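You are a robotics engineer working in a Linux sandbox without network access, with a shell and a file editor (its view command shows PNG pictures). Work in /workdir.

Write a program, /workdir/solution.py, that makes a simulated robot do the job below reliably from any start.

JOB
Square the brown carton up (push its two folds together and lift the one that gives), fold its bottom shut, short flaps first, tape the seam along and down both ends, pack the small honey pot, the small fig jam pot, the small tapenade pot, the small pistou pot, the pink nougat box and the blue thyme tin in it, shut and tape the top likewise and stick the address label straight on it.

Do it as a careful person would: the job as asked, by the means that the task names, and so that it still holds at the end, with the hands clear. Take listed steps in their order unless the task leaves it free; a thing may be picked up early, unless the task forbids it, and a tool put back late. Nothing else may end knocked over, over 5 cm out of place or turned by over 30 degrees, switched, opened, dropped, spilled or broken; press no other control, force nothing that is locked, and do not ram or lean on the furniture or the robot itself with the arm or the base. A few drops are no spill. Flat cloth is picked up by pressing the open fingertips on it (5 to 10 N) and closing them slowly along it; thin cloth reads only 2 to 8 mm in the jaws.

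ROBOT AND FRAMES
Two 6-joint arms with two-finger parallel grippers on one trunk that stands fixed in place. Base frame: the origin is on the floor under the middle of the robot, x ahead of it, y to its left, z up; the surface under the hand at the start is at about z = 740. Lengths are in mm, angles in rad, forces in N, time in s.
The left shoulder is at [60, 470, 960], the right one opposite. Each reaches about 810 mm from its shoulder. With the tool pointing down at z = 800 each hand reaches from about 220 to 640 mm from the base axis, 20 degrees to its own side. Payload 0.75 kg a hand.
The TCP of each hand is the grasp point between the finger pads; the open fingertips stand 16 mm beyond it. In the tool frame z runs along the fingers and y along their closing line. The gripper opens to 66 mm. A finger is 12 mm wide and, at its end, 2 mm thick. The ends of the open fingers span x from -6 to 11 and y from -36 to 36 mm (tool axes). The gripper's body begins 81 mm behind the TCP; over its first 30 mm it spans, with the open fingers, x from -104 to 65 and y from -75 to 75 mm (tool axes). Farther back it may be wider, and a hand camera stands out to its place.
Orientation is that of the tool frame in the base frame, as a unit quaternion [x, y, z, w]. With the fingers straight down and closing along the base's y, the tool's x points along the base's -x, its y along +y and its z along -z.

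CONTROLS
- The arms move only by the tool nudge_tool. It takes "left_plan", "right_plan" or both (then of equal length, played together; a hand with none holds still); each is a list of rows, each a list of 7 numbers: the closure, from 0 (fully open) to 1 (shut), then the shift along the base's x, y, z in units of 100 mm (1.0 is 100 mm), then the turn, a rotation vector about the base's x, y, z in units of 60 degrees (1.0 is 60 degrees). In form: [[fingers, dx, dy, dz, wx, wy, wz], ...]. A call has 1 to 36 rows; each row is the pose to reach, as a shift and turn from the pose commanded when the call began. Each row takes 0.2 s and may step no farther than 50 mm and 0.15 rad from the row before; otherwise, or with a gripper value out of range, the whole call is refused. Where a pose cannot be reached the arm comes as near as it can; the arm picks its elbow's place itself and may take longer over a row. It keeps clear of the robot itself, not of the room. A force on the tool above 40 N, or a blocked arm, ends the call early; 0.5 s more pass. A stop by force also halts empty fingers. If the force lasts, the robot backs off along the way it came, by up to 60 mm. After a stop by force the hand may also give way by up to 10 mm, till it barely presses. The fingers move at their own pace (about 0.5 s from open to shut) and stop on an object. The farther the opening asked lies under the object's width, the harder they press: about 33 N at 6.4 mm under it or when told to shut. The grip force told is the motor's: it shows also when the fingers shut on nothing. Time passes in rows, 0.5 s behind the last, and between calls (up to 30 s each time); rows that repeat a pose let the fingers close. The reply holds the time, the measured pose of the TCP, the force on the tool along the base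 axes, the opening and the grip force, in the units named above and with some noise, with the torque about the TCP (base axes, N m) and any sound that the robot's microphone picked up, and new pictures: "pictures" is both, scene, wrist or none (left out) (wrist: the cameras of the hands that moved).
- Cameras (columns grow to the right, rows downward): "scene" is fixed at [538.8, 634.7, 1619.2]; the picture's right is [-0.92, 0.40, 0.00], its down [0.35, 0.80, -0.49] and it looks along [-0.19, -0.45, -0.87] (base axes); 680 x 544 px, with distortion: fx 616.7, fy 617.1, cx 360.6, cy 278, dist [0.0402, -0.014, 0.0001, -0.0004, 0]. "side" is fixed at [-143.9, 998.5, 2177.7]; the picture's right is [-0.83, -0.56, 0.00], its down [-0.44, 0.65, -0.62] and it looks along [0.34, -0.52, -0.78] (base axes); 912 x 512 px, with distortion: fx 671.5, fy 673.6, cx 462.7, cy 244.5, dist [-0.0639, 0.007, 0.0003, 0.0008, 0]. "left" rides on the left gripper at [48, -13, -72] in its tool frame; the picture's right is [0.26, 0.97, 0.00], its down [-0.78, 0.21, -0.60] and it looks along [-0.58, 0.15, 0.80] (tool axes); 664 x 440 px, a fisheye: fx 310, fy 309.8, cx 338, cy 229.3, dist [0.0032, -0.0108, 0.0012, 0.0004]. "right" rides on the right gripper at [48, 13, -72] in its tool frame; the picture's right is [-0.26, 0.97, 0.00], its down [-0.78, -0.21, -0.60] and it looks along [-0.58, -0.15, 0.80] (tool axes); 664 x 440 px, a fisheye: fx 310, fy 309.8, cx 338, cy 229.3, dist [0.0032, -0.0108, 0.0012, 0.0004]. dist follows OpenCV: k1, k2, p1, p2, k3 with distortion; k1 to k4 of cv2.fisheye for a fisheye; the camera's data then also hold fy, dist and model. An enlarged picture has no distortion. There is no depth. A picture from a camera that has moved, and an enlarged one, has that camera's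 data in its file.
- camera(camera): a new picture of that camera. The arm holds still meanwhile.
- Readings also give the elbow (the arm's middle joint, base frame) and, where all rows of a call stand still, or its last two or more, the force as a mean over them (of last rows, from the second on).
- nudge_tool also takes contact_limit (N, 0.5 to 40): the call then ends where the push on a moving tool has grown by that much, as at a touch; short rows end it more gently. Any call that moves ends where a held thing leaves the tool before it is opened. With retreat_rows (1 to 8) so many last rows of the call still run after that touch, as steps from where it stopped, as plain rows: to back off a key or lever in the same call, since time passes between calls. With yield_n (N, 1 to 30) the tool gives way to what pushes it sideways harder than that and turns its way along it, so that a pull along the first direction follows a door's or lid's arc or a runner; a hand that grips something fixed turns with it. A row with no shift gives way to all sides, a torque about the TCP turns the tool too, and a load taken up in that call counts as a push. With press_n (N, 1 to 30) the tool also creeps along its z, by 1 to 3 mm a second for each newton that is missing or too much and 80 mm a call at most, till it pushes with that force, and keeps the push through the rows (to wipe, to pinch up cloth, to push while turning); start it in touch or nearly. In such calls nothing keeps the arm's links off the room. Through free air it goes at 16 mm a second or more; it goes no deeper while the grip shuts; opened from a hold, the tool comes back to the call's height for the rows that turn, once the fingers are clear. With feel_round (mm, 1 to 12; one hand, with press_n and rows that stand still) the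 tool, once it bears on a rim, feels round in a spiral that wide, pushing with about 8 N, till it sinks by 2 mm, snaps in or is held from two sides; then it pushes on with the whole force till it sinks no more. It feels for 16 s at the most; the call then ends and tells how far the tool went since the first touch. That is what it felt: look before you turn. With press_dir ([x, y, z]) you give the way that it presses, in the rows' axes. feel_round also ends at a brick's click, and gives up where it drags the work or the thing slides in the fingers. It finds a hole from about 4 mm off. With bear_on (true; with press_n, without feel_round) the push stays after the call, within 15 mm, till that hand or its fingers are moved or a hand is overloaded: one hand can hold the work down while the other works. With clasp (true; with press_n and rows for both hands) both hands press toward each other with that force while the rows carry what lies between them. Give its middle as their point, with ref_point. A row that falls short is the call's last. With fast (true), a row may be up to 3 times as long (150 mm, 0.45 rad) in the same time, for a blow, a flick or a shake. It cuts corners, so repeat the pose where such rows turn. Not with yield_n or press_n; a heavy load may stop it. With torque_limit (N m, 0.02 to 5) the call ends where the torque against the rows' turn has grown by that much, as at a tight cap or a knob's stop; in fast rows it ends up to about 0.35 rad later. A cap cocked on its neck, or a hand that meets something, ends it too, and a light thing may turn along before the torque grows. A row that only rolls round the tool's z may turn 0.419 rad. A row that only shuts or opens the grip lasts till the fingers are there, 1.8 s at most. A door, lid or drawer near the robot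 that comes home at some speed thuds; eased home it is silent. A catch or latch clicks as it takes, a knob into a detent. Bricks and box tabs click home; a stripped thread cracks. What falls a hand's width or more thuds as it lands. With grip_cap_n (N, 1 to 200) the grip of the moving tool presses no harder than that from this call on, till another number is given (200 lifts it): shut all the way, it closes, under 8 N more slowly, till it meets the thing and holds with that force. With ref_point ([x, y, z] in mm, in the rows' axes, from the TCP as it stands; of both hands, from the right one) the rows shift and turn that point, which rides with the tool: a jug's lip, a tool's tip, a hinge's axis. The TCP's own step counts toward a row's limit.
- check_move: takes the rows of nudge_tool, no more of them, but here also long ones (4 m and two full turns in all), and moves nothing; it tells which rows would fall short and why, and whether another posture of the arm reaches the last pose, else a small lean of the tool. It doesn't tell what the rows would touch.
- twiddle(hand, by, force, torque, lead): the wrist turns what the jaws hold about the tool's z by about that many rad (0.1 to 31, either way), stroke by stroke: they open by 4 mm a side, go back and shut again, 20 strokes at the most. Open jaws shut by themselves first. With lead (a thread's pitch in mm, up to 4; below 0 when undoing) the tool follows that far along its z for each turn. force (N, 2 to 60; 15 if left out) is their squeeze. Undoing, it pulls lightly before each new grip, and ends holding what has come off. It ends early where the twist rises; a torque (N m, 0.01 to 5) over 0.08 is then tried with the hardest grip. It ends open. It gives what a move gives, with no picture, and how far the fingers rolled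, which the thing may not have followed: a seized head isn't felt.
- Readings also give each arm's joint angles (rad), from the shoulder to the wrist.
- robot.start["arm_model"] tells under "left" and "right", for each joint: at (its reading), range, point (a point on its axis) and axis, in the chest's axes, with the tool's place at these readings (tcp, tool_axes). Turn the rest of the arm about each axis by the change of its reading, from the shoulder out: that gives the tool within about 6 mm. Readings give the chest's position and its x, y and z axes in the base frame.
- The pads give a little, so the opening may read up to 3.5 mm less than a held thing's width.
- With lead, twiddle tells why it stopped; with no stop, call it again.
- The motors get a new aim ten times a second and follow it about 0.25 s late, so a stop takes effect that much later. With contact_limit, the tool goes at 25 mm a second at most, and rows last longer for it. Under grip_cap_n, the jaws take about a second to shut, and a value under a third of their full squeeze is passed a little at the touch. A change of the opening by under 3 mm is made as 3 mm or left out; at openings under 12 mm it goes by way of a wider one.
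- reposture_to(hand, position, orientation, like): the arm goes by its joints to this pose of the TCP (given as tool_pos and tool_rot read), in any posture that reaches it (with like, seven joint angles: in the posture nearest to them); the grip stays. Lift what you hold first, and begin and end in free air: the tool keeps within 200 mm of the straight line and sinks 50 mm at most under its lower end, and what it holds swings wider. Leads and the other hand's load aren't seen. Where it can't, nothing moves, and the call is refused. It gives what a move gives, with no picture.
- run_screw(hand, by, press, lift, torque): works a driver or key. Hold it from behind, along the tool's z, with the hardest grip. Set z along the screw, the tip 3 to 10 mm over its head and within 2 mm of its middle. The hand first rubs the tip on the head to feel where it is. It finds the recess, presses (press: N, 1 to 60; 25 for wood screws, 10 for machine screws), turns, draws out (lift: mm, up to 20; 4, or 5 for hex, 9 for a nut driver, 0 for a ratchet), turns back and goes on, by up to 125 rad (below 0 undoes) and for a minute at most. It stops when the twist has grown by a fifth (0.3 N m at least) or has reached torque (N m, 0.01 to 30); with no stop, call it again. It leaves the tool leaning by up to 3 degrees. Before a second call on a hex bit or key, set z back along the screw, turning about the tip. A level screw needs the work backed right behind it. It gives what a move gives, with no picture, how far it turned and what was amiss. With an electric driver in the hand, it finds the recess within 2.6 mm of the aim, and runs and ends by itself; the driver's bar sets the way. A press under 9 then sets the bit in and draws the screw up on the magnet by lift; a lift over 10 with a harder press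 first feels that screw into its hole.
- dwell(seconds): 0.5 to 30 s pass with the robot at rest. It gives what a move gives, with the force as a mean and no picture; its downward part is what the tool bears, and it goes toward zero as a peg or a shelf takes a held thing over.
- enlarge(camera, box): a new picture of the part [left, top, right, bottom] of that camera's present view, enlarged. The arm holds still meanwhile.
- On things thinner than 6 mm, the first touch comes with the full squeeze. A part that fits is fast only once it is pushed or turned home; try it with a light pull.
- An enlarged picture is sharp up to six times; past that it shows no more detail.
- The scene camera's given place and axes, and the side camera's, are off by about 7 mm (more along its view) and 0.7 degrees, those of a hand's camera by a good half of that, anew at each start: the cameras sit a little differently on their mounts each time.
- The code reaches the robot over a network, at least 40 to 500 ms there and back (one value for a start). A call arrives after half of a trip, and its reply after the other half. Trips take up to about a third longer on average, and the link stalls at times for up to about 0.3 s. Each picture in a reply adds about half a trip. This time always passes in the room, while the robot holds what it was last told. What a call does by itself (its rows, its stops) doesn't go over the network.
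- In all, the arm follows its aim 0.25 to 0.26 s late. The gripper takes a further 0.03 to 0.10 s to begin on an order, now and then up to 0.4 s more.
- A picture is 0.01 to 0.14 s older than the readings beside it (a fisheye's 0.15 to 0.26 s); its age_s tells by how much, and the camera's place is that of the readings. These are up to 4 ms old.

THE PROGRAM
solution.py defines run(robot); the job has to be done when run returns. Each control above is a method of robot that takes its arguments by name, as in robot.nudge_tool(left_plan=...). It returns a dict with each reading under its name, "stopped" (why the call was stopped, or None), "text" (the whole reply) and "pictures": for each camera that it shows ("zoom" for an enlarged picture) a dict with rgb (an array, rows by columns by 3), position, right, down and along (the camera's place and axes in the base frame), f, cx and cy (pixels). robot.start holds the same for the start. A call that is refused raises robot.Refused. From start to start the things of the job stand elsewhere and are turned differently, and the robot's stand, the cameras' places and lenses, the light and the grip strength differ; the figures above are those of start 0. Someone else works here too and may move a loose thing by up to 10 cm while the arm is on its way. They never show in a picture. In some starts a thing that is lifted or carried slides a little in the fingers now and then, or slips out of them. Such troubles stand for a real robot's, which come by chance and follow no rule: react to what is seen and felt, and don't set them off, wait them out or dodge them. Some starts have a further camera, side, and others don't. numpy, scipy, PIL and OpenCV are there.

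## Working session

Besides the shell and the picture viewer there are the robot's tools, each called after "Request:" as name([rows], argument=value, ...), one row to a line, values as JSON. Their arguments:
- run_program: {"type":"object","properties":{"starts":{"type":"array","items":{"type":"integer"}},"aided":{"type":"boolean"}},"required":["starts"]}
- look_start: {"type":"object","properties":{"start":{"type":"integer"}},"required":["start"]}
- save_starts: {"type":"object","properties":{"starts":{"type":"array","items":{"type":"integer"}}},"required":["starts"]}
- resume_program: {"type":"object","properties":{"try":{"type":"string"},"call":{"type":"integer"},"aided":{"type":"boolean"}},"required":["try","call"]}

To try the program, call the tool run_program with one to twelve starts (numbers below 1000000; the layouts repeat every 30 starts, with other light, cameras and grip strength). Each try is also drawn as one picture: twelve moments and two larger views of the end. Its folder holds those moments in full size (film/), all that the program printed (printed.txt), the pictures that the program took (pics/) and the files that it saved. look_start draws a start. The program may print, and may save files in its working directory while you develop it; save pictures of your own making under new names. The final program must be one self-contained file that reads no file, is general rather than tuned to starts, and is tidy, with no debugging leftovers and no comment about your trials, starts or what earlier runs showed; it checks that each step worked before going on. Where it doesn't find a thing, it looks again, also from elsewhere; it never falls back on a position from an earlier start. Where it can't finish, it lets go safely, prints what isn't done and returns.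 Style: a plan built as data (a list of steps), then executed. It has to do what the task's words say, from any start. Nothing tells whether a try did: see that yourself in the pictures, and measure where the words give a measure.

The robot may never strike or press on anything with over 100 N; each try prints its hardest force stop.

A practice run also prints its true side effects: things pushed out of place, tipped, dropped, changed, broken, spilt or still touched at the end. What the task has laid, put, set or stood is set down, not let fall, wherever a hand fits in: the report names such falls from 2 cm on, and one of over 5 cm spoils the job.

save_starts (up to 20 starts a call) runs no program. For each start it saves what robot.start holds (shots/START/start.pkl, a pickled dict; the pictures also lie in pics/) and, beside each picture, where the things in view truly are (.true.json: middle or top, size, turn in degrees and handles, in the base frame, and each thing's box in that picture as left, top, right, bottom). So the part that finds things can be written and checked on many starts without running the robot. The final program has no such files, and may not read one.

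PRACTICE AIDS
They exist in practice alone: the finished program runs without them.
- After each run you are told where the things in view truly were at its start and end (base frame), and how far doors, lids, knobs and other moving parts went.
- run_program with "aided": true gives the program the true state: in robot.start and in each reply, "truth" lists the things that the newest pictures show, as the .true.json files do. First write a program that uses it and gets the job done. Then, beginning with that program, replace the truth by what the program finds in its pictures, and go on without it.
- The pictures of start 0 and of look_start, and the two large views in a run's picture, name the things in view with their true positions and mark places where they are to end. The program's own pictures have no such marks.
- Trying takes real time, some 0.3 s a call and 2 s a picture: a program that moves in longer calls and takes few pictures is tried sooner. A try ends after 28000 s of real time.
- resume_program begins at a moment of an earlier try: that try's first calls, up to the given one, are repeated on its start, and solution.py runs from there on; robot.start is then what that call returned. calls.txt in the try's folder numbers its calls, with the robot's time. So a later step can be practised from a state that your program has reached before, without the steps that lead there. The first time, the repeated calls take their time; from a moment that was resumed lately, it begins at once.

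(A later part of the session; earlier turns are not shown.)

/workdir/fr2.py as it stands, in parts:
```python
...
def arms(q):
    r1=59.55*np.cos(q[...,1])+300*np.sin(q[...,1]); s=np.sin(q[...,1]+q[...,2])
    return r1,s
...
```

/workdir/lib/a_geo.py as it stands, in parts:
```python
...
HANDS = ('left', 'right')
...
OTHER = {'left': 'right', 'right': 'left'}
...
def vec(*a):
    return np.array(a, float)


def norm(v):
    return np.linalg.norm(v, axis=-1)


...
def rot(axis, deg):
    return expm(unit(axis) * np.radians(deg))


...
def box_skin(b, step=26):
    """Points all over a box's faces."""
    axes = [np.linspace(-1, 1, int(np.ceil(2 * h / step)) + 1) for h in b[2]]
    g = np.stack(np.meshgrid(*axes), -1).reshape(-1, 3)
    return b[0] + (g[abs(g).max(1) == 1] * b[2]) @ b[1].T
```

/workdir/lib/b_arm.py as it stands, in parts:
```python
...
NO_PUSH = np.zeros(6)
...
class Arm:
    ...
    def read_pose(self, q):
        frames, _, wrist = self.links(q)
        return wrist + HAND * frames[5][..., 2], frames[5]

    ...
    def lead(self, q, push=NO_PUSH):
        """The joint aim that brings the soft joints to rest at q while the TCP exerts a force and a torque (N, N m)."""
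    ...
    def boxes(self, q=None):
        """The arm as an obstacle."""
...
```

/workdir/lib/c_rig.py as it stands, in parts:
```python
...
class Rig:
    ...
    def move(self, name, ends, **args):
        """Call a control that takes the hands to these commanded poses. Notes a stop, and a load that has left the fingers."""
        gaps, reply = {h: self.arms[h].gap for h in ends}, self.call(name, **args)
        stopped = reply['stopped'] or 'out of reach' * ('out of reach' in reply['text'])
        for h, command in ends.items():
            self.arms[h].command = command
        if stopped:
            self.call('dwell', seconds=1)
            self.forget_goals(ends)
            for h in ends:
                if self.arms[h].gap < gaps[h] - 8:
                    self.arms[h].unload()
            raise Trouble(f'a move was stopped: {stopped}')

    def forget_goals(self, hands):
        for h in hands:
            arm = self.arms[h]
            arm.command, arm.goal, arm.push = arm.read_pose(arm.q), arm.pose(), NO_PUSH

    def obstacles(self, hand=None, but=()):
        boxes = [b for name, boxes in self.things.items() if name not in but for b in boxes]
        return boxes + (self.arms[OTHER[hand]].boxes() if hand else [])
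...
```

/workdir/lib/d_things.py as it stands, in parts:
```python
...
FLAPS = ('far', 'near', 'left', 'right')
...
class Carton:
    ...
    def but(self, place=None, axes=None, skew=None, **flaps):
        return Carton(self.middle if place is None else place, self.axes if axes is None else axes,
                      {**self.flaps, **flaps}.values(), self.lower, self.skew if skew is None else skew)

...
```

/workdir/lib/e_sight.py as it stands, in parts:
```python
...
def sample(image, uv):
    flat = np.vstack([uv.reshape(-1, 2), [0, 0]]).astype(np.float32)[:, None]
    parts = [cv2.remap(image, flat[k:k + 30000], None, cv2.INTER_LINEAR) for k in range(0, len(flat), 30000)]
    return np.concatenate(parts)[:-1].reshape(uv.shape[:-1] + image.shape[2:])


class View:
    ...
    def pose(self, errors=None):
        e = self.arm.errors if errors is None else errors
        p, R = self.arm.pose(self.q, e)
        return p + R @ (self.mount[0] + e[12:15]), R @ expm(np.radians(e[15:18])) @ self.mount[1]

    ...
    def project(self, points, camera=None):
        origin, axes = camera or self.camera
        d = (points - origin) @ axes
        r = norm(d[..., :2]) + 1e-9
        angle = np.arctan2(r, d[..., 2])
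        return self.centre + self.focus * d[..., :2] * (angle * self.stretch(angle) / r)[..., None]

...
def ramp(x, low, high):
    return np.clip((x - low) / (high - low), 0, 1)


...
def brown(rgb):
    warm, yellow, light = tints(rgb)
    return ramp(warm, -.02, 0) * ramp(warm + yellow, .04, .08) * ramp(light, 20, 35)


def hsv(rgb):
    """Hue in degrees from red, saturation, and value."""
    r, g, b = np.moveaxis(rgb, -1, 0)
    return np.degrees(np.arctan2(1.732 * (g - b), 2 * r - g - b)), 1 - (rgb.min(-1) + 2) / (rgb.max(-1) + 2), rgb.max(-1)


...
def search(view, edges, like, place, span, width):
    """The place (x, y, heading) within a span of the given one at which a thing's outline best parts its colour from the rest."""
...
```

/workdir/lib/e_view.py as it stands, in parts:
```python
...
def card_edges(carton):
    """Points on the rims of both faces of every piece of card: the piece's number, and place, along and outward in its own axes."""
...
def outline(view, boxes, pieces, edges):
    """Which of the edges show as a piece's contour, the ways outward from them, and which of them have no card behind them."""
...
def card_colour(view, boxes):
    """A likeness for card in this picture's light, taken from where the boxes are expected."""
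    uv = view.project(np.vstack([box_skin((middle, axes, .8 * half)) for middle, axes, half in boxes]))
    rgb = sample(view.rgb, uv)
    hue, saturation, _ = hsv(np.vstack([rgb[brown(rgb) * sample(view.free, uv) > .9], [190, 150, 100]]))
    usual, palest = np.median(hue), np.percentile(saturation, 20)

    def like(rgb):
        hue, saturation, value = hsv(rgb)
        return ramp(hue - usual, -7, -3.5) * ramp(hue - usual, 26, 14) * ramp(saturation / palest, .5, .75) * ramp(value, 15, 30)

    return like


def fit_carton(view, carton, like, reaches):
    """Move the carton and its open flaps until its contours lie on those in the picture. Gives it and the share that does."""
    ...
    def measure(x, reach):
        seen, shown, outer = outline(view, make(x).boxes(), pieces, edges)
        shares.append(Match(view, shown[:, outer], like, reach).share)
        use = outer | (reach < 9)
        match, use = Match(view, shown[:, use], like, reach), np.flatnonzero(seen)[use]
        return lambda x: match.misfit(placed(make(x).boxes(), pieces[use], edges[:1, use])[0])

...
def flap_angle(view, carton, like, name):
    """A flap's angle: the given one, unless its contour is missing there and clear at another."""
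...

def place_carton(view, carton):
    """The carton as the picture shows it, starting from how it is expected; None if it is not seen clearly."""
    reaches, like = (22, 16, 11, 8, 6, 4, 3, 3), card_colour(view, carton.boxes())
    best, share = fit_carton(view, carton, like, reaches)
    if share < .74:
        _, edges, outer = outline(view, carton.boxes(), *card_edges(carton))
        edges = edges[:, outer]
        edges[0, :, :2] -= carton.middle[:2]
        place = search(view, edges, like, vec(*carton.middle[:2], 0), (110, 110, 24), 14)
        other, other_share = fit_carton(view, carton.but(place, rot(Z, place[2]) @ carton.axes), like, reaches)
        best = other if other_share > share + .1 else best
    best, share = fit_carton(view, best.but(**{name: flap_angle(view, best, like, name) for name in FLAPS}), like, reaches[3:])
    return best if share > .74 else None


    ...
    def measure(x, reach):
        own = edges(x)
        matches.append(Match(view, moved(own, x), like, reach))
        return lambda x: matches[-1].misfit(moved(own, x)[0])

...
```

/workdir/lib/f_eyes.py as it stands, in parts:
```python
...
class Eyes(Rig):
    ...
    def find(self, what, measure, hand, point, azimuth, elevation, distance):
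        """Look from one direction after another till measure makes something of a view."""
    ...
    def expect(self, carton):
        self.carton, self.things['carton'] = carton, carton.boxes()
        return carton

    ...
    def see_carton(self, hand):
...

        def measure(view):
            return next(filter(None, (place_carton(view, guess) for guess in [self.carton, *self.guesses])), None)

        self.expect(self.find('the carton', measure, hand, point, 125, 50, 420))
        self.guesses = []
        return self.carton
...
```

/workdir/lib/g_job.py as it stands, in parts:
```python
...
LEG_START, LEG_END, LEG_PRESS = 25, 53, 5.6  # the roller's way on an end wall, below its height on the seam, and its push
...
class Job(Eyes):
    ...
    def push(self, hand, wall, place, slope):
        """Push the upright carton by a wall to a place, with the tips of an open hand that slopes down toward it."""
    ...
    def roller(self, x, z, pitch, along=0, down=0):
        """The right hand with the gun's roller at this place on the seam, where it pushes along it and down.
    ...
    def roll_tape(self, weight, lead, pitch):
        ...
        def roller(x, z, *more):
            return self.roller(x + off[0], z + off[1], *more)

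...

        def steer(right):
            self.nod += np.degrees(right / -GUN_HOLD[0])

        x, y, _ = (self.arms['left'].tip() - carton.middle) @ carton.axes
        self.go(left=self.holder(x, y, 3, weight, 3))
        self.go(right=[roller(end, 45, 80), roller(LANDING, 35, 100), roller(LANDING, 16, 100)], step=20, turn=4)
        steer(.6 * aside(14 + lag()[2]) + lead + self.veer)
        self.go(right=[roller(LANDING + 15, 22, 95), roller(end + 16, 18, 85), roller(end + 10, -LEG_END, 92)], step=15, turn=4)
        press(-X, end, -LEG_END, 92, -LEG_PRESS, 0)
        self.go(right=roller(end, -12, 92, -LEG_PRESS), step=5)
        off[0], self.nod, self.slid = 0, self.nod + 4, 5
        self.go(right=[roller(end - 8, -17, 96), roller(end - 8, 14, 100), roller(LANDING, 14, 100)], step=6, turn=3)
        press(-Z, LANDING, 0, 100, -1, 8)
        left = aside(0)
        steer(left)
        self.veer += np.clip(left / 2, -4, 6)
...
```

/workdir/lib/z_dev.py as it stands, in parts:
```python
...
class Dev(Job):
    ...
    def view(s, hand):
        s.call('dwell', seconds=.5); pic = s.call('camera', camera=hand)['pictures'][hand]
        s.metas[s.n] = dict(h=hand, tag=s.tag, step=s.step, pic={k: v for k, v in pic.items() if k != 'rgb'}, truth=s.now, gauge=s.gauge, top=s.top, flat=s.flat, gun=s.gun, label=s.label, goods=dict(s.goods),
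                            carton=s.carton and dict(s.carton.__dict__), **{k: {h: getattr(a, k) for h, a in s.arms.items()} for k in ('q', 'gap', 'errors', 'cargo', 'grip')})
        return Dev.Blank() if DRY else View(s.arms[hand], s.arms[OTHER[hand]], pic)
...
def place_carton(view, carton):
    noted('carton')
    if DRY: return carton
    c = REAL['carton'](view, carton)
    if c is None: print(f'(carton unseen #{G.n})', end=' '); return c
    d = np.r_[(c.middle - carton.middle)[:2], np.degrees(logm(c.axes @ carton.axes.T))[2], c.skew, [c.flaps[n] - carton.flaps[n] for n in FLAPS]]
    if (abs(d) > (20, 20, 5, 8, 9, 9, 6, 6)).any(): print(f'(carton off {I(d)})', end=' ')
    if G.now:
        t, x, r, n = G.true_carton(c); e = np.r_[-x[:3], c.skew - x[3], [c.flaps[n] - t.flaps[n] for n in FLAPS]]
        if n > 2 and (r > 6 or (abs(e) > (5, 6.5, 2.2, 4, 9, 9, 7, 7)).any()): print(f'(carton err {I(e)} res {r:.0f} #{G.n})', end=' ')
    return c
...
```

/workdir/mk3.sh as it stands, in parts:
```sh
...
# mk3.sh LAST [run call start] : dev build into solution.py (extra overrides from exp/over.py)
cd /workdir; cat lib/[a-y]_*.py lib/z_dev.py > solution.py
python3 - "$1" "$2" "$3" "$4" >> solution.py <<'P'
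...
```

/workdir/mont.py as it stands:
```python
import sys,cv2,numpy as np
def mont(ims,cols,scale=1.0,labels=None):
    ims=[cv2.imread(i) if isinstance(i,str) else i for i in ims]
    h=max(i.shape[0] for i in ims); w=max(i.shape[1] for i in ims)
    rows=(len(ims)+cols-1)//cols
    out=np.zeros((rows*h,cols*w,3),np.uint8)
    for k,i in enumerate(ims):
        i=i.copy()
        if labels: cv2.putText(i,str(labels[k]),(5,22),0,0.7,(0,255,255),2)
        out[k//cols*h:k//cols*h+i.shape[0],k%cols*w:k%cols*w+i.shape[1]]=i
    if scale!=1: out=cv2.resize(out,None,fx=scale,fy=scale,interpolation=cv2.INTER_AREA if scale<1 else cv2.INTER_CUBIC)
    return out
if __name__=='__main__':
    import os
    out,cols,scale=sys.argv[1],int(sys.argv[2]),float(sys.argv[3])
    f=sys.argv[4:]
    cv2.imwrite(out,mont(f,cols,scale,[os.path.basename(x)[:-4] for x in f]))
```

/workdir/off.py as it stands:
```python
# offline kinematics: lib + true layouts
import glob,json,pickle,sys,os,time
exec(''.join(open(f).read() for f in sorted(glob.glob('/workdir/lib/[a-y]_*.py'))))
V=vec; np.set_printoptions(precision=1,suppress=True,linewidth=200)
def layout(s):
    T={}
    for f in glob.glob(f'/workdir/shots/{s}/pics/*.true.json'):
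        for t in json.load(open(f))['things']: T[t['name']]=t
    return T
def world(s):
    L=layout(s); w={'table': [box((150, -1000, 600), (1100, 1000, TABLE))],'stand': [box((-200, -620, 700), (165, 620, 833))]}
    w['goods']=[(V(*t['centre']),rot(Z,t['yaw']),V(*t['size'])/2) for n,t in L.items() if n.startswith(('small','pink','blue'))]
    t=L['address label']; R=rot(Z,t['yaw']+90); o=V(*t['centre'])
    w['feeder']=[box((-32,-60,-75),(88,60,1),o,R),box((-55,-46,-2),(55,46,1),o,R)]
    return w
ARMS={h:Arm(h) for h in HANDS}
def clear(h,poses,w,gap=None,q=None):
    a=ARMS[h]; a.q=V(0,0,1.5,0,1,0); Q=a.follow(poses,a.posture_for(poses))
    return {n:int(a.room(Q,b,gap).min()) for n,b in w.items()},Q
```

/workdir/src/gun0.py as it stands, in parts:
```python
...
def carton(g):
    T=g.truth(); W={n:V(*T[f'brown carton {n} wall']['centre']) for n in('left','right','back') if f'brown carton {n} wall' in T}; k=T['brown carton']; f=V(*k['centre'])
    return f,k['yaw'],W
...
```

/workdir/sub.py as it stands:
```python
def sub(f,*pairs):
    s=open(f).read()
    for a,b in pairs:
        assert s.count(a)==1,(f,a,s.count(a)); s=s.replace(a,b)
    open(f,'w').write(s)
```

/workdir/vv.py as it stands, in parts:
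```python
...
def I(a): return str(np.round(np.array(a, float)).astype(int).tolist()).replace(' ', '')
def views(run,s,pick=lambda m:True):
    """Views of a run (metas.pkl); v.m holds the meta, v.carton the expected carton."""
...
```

View /workdir/v/a.png

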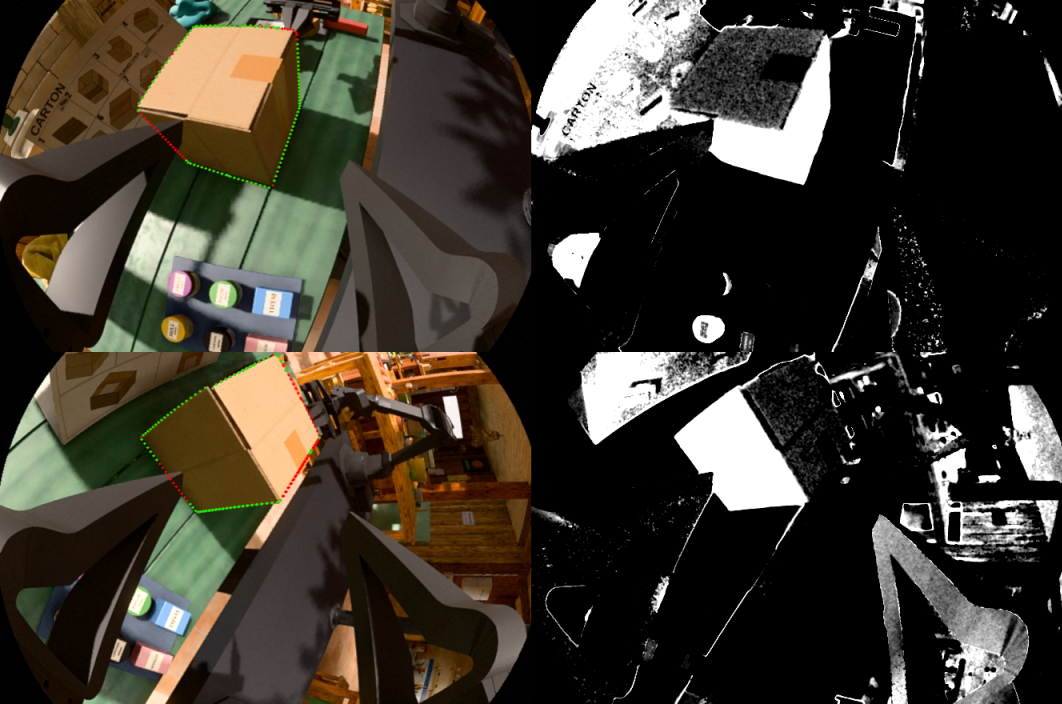

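```bash
cd /workdir; cat > t77.py <<'E'
from vv import *
import vv, off
from multiprocessing import Pool
old_colour=card_colour
def new_colour(view, boxes):
    uv = view.project(np.vstack([box_skin((middle, axes, .8 * half)) for middle, axes, half in boxes]))
    rgb = sample(view.rgb, uv)
    hue, saturation, _ = hsv(np.vstack([rgb[brown(rgb) * sample(view.free, uv) > .9], [190, 150, 100]]))
    (reddest, usual), palest = np.percentile(hue, (20, 50)), np.percentile(saturation, 20)
    def like(rgb):
        hue, saturation, value = hsv(rgb)
        return ramp(hue - reddest, -6, -2.5) * ramp(hue - usual, 26, 14) * ramp(saturation / palest, .5, .75) * ramp(value, 15, 30)
    return like
def match(view, carton, colour):
    reaches, like = (22, 16, 11, 8, 6, 4, 3, 3), colour(view, carton.boxes())
    best, share = fit_carton(view, carton, like, reaches)
    if share < .74:
        _, edges, outer = outline(view, carton.boxes(), *card_edges(carton))
        edges = edges[:, outer]
        edges[0, :, :2] -= carton.middle[:2]
        place = search(view, edges, like, vec(*carton.middle[:2], 0), (110, 110, 24), 14)
        other, other_share = fit_carton(view, carton.but(place, rot(Z, place[2]) @ carton.axes), like, reaches)
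        best = other if other_share > share + .1 else best
    return fit_carton(view, best.but(**{name: flap_angle(view, best, like, name) for name in FLAPS}), like, reaches[3:])
def job(d):
    out=[]
    for v in views(*d,lambda m:m['tag']=='carton'):
        a,sa=match(v,v.carton,old_colour); b,sb=match(v,v.carton,new_colour); so=None
        if v.m['step'] in(9,25): c,so=match(v,v.carton.but(left=53,right=53),new_colour); so=(so,I([*c.flaps.values()]))
        out.append((*d,v.n,v.m['step'],sa,sb,norm(a.middle-b.middle),so))
    return out
if __name__=='__main__':
    D=[(int(d[5:8]),int(d.split('start')[1])) for d in sorted(glob.glob('runs/0[6-9]*_start*')) if int(d[5:8]) in(73,79,81,83,84) and os.path.exists(d+'/metas.pkl')]
    R=sum(Pool(2).map(job,D),[]); pickle.dump(R,open('t77.pkl','wb'))
    print(len(R),'old',np.percentile([r[4] for r in R],[1,5,20,50])*100,'new',np.percentile([r[5] for r in R],[1,5,20,50])*100)
    for r in R:
        if min(r[4:6])<.8 or r[6]>2.5: print(*r[:4],'%.2f %.2f %.1f'%r[4:7])
    print(' '.join('%.2f/%.2f'%(r[5],r[7][0])+(r[7][1]+str(r[:3]) if r[7][0]>r[5]-.03 else '') for r in R if r[7]))
E
export OMP_NUM_THREADS=1; time python3 t77.py
```

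```text
493 old [28.8 60.2 83.2 93. ] new [28.7 65.9 83.8 93.1]
73 1 236 9 0.76 0.76 0.0
73 1 263 9 0.75 0.76 0.0
73 1 285 9 0.77 0.77 0.0
73 1 312 9 0.71 0.72 0.0
73 1 337 9 0.70 0.70 0.0
73 1 369 9 0.70 0.70 0.0
73 11 181 7 0.78 0.78 0.0
73 11 262 13 0.59 0.64 4.6
73 11 311 16 0.57 0.57 0.3
73 11 430 21 0.79 0.79 0.0
73 2 176 7 0.78 0.77 0.0
73 2 528 25 0.29 0.28 3.9
73 2 531 25 0.16 0.24 46.1
73 2 535 25 0.08 0.09 22.2
73 2 560 25 0.78 0.78 0.0
73 2 567 25 0.77 0.77 0.0
73 2 574 25 0.79 0.79 0.0
73 20 244 12 0.68 0.64 0.0
73 20 247 12 0.61 0.82 2.9
73 20 251 12 0.67 0.76 0.9
73 20 254 12 0.58 0.58 0.1
73 24 242 12 0.42 0.54 6.4
73 24 245 12 0.79 0.83 0.5
73 5 213 9 0.76 0.76 0.0
79 1 215 9 0.75 0.75 0.0
79 1 489 25 0.77 0.80 0.1
79 16 215 9 0.79 0.79 0.0
79 2 252 12 0.77 0.77 0.0
79 4 212 9 0.78 0.78 0.0
79 4 478 25 0.66 0.66 0.0
79 8 214 9 0.74 0.74 0.0
81 2 218 9 0.78 0.80 0.1
81 2 292 9 0.79 0.79 0.0
81 2 328 12 0.77 0.77 0.0
81 34 245 12 0.79 0.79 0.0
81 6 135 5 0.80 0.81 0.0
81 6 215 9 0.56 0.69 1.1
81 6 268 9 0.67 0.86 5.3
81 6 481 21 0.68 0.69 0.0
81 6 526 23 0.77 0.81 0.2
83 12 246 12 0.78 0.78 0.0
83 16 217 9 0.79 0.79 0.0
83 53 103 3 0.48 0.48 0.0
83 53 106 3 0.35 0.37 1.1
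83 53 110 3 0.23 0.23 0.0
83 53 113 3 0.66 0.66 0.0
83 53 116 3 0.43 0.44 0.8
83 53 123 3 0.47 0.47 0.0
83 53 126 3 0.38 0.40 1.0
83 53 130 3 0.29 0.31 1.1
83 53 133 3 0.68 0.68 0.0
83 53 136 3 0.46 0.47 4.4
83 53 143 3 0.50 0.49 0.0
83 53 146 3 0.39 0.39 2.3
83 53 150 3 0.29 0.29 0.0
83 53 153 3 0.68 0.68 0.0
83 53 156 3 0.46 0.50 0.5
83 53 163 3 0.51 0.51 0.0
83 53 166 3 0.37 0.37 0.8
83 53 170 3 0.26 0.26 0.0
83 53 173 3 0.66 0.66 0.0
83 53 176 3 0.49 0.50 1.2
83 6 176 7 0.80 0.79 0.1
83 6 218 9 0.71 0.70 0.3
84 69 250 12 0.66 0.67 12.2
84 69 253 12 0.53 0.91 4.8
84 69 257 12 0.74 0.78 0.2
84 69 493 25 0.78 0.78 0.0
84 69 533 25 0.78 0.78 0.0
84 77 219 9 0.76 0.77 0.0
84 77 274 14 0.79 0.80 0.1
84 77 421 22 0.80 0.80 0.0
84 79 249 12 0.80 0.80 0.0
84 81 492 25 0.76 0.95 0.2
84 82 128 5 0.76 0.76 0.0
84 82 247 12 0.78 0.78 0.0
84 82 261 13 0.78 0.78 0.0
84 85 525 27 0.77 0.77 0.0
84 85 543 27 0.80 0.80 0.0
84 85 562 27 0.77 0.77 0.0
0.93/0.84 0.76/0.64 0.76/0.60 0.77/0.61 0.72/0.64 0.99/0.86 0.70/0.63 0.96/0.69 0.70/0.65 0.94/0.68 0.91/0.81 0.90/0.62 0.84/0.83[90,90,69,84](73, 2, 213) 0.28/0.44[90,90,51,55](73, 2, 528) 0.24/0.32[90,90,51,54](73, 2, 531) 0.09/0.42[90,90,51,54](73, 2, 535) 0.84/0.97[90,90,53,52](73, 2, 538) 0.78/0.92[90,90,51,52](73, 2, 560) 0.77/0.90[90,90,51,52](73, 2, 567) 0.79/0.90[90,90,51,52](73, 2, 574) 0.90/0.86 0.95/0.86 0.93/0.89 0.93/0.79 0.76/0.81[90,90,53,84](73, 5, 213) 0.93/0.78 0.91/0.86 0.94/0.90 0.75/0.73[90,90,53,84](79, 1, 215) 0.80/0.73 0.81/0.78[90,90,53,84](79, 10, 217) 0.90/0.78 0.79/0.80[90,90,53,84](79, 16, 215) 0.88/0.87[90,90,53,82](79, 16, 489) 0.83/0.77 0.93/0.78 0.92/0.61 0.93/0.67 0.91/0.61 0.92/0.66 0.94/0.60 0.92/0.67 0.78/0.79[90,90,53,84](79, 4, 212) 0.66/0.86[90,90,53,43](79, 4, 478) 0.93/0.76 0.74/0.73[90,90,53,84](79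, 8, 214) 0.88/0.63 0.91/0.79 0.93/0.82 0.92/0.92[90,90,53,84](79, 8, 563) 0.93/0.93[90,90,53,84](81, 16, 217) 0.90/0.90[90,90,53,84](81, 16, 510) 0.80/0.74 0.81/0.68 0.79/0.73 0.95/0.52 0.99/0.89 0.95/0.87 0.96/0.91 0.98/0.97[90,90,84,84](81, 2, 721) 0.95/0.89 0.98/0.91 0.93/0.86 0.87/0.86[90,90,53,83](81, 28, 507) 0.83/0.78 0.91/0.89[90,90,53,84](81, 34, 491) 0.86/0.77 0.86/0.87[90,90,53,84](81, 53, 510) 0.86/0.56 0.85/0.56 0.85/0.55 0.89/0.87[90,90,53,84](81, 53, 657) 0.69/0.54 1.00/0.66 0.86/0.86[90,90,-1,84](81, 6, 268) 0.93/0.61 0.93/0.92[90,90,53,84](81, 6, 568) 0.85/0.80 0.94/0.85 0.79/0.79[90,90,53,84](83, 16, 217) 0.89/0.89[90,90,53,84](83, 16, 492) 0.81/0.82[90,90,70,84](83, 2, 218) 0.92/0.79 0.70/0.69[90,90,0,85](83, 6, 218) 0.92/0.64 0.92/0.83 0.86/0.74 0.85/0.79 0.94/0.85 0.92/0.89[90,90,53,84](84, 60, 489) 0.88/0.78 0.78/0.95[90,90,54,52](84, 69, 493) 0.78/0.96[90,90,54,52](84, 69, 533) 0.88/0.85 0.77/0.56 0.93/0.92[90,90,53,84](84, 77, 494) 0.86/0.78 0.87/0.86[90,90,53,84](84, 78, 492) 0.92/0.78 0.94/0.86 0.87/0.83 0.95/0.89 0.89/0.80 0.82/0.81[90,90,53,84](84, 82, 492) 0.90/0.89[90,90,53,84](84, 85, 218) 0.81/0.77
real	3m5.052s
user	5m31.046s
sys	0m1.391s
```

```bash
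cd /workdir; python3 - <<'E'
from sub import sub
sub('lib/e_view.py',
("    usual, palest = np.median(hue), np.percentile(saturation, 20)\n","    (reddest, usual), palest = np.percentile(hue, (20, 50)), np.percentile(saturation, 20)\n"),
("ramp(hue - usual, -7, -3.5)","ramp(hue - reddest, -6, -2.5)"),
('''def place_carton(view, carton):
    """The carton as the picture shows it, starting from how it is expected; None if it is not seen clearly."""
''','''def match_carton(view, carton):
    """Such a fit after a search for the carton's place and its flaps' angles."""
'''),
('''    best, share = fit_carton(view, best.but(**{name: flap_angle(view, best, like, name) for name in FLAPS}), like, reaches[3:])
    return best if share > .74 else None
''','''    return fit_carton(view, best.but(**{name: flap_angle(view, best, like, name) for name in FLAPS}), like, reaches[3:])


def place_carton(view, expected, guesses):
    """The carton as the picture shows it: as expected, unless another guess fits clearly better. None if it is not seen clearly."""
    best, share = match_carton(view, expected)
    for guess in guesses:
        other, other_share = match_carton(view, guess)
        if other_share > share + .08:
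            best, share = other, other_share
    return best if share > .74 else None
'''))
sub('lib/f_eyes.py',
('''        def measure(view):
            return next(filter(None, (place_carton(view, guess) for guess in [self.carton, *self.guesses])), None)

        self.expect(self.find('the carton', measure, hand, point, 125, 50, 420))
''','''        def seen_by(hand):
            return self.find('the carton', lambda view: place_carton(view, self.carton, self.guesses), hand, point, 125, 50, 420)

        try:
            self.expect(seen_by(hand))
        except Trouble:
            other = self.arms[OTHER[hand]]
            if len(other.cargo) or other.push.any():
                raise
            self.expect(seen_by(other.name))
'''))
sub('lib/c_rig.py',
("            self.forget_goals(ends)\n","            self.forget_goals(HANDS if reply['stopped'] else ends)\n"),
('''    def forget_goals(self, hands):
        for h in hands:
            arm = self.arms[h]
            arm.command, arm.goal, arm.push = arm.read_pose(arm.q), arm.pose(), NO_PUSH
''','''    def forget_goals(self, hands):
        """Take the hands to be at rest where they are, sagging below their commanded poses."""
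        for h in hands:
            arm = self.arms[h]
            arm.sense[:], arm.trim[:] = 0, 0
            arm.command, arm.goal, arm.push = arm.read_pose(arm.lead(arm.q)), arm.pose(), NO_PUSH
'''))
sub('lib/g_job.py',
("roller(end + 16, 18, 85), roller(end + 10, -LEG_END, 92)], step=15, turn=4)","roller(end + 16, 18, 85), roller(end + 10, -LEG_END, 92), roller(end + 5, -LEG_END, 92)],\n                step=15, turn=4)"))
sub('lib/z_dev.py',("def place_carton(view, carton):","def place_carton(view, carton, guesses):"),("REAL['carton'](view, carton)","REAL['carton'](view, carton, guesses)"))
E
export OMP_NUM_THREADS=1; ./mk3.sh 99; python3 dry3.py 3 9 25 2>&1 | tail -12 | cut -c1-300; ./mk3.sh 99
```

```text
sim 946 s, cpu 29 s
9 r card 3 3:-1 9:-1 25:-1 #136 
19 l LIMIT 1 25:-1 #305 [[23,8,136,9,21,107],[23,16,137,15,13,101]]
19 l board 3 25:2 3:2 9:2 #305 
20 l board 3 25:8 3:8 9:8 #326 
21 l LIMIT 3 25:0 3:0 9:0 #344 [[33,47,41,17,81,32],[33,47,48,17,75,30]]
25 r card 3 25:-6 3:-6 9:-6 #415 
27 r feeder 3 25:-1 3:-1 9:-1 #461 
```

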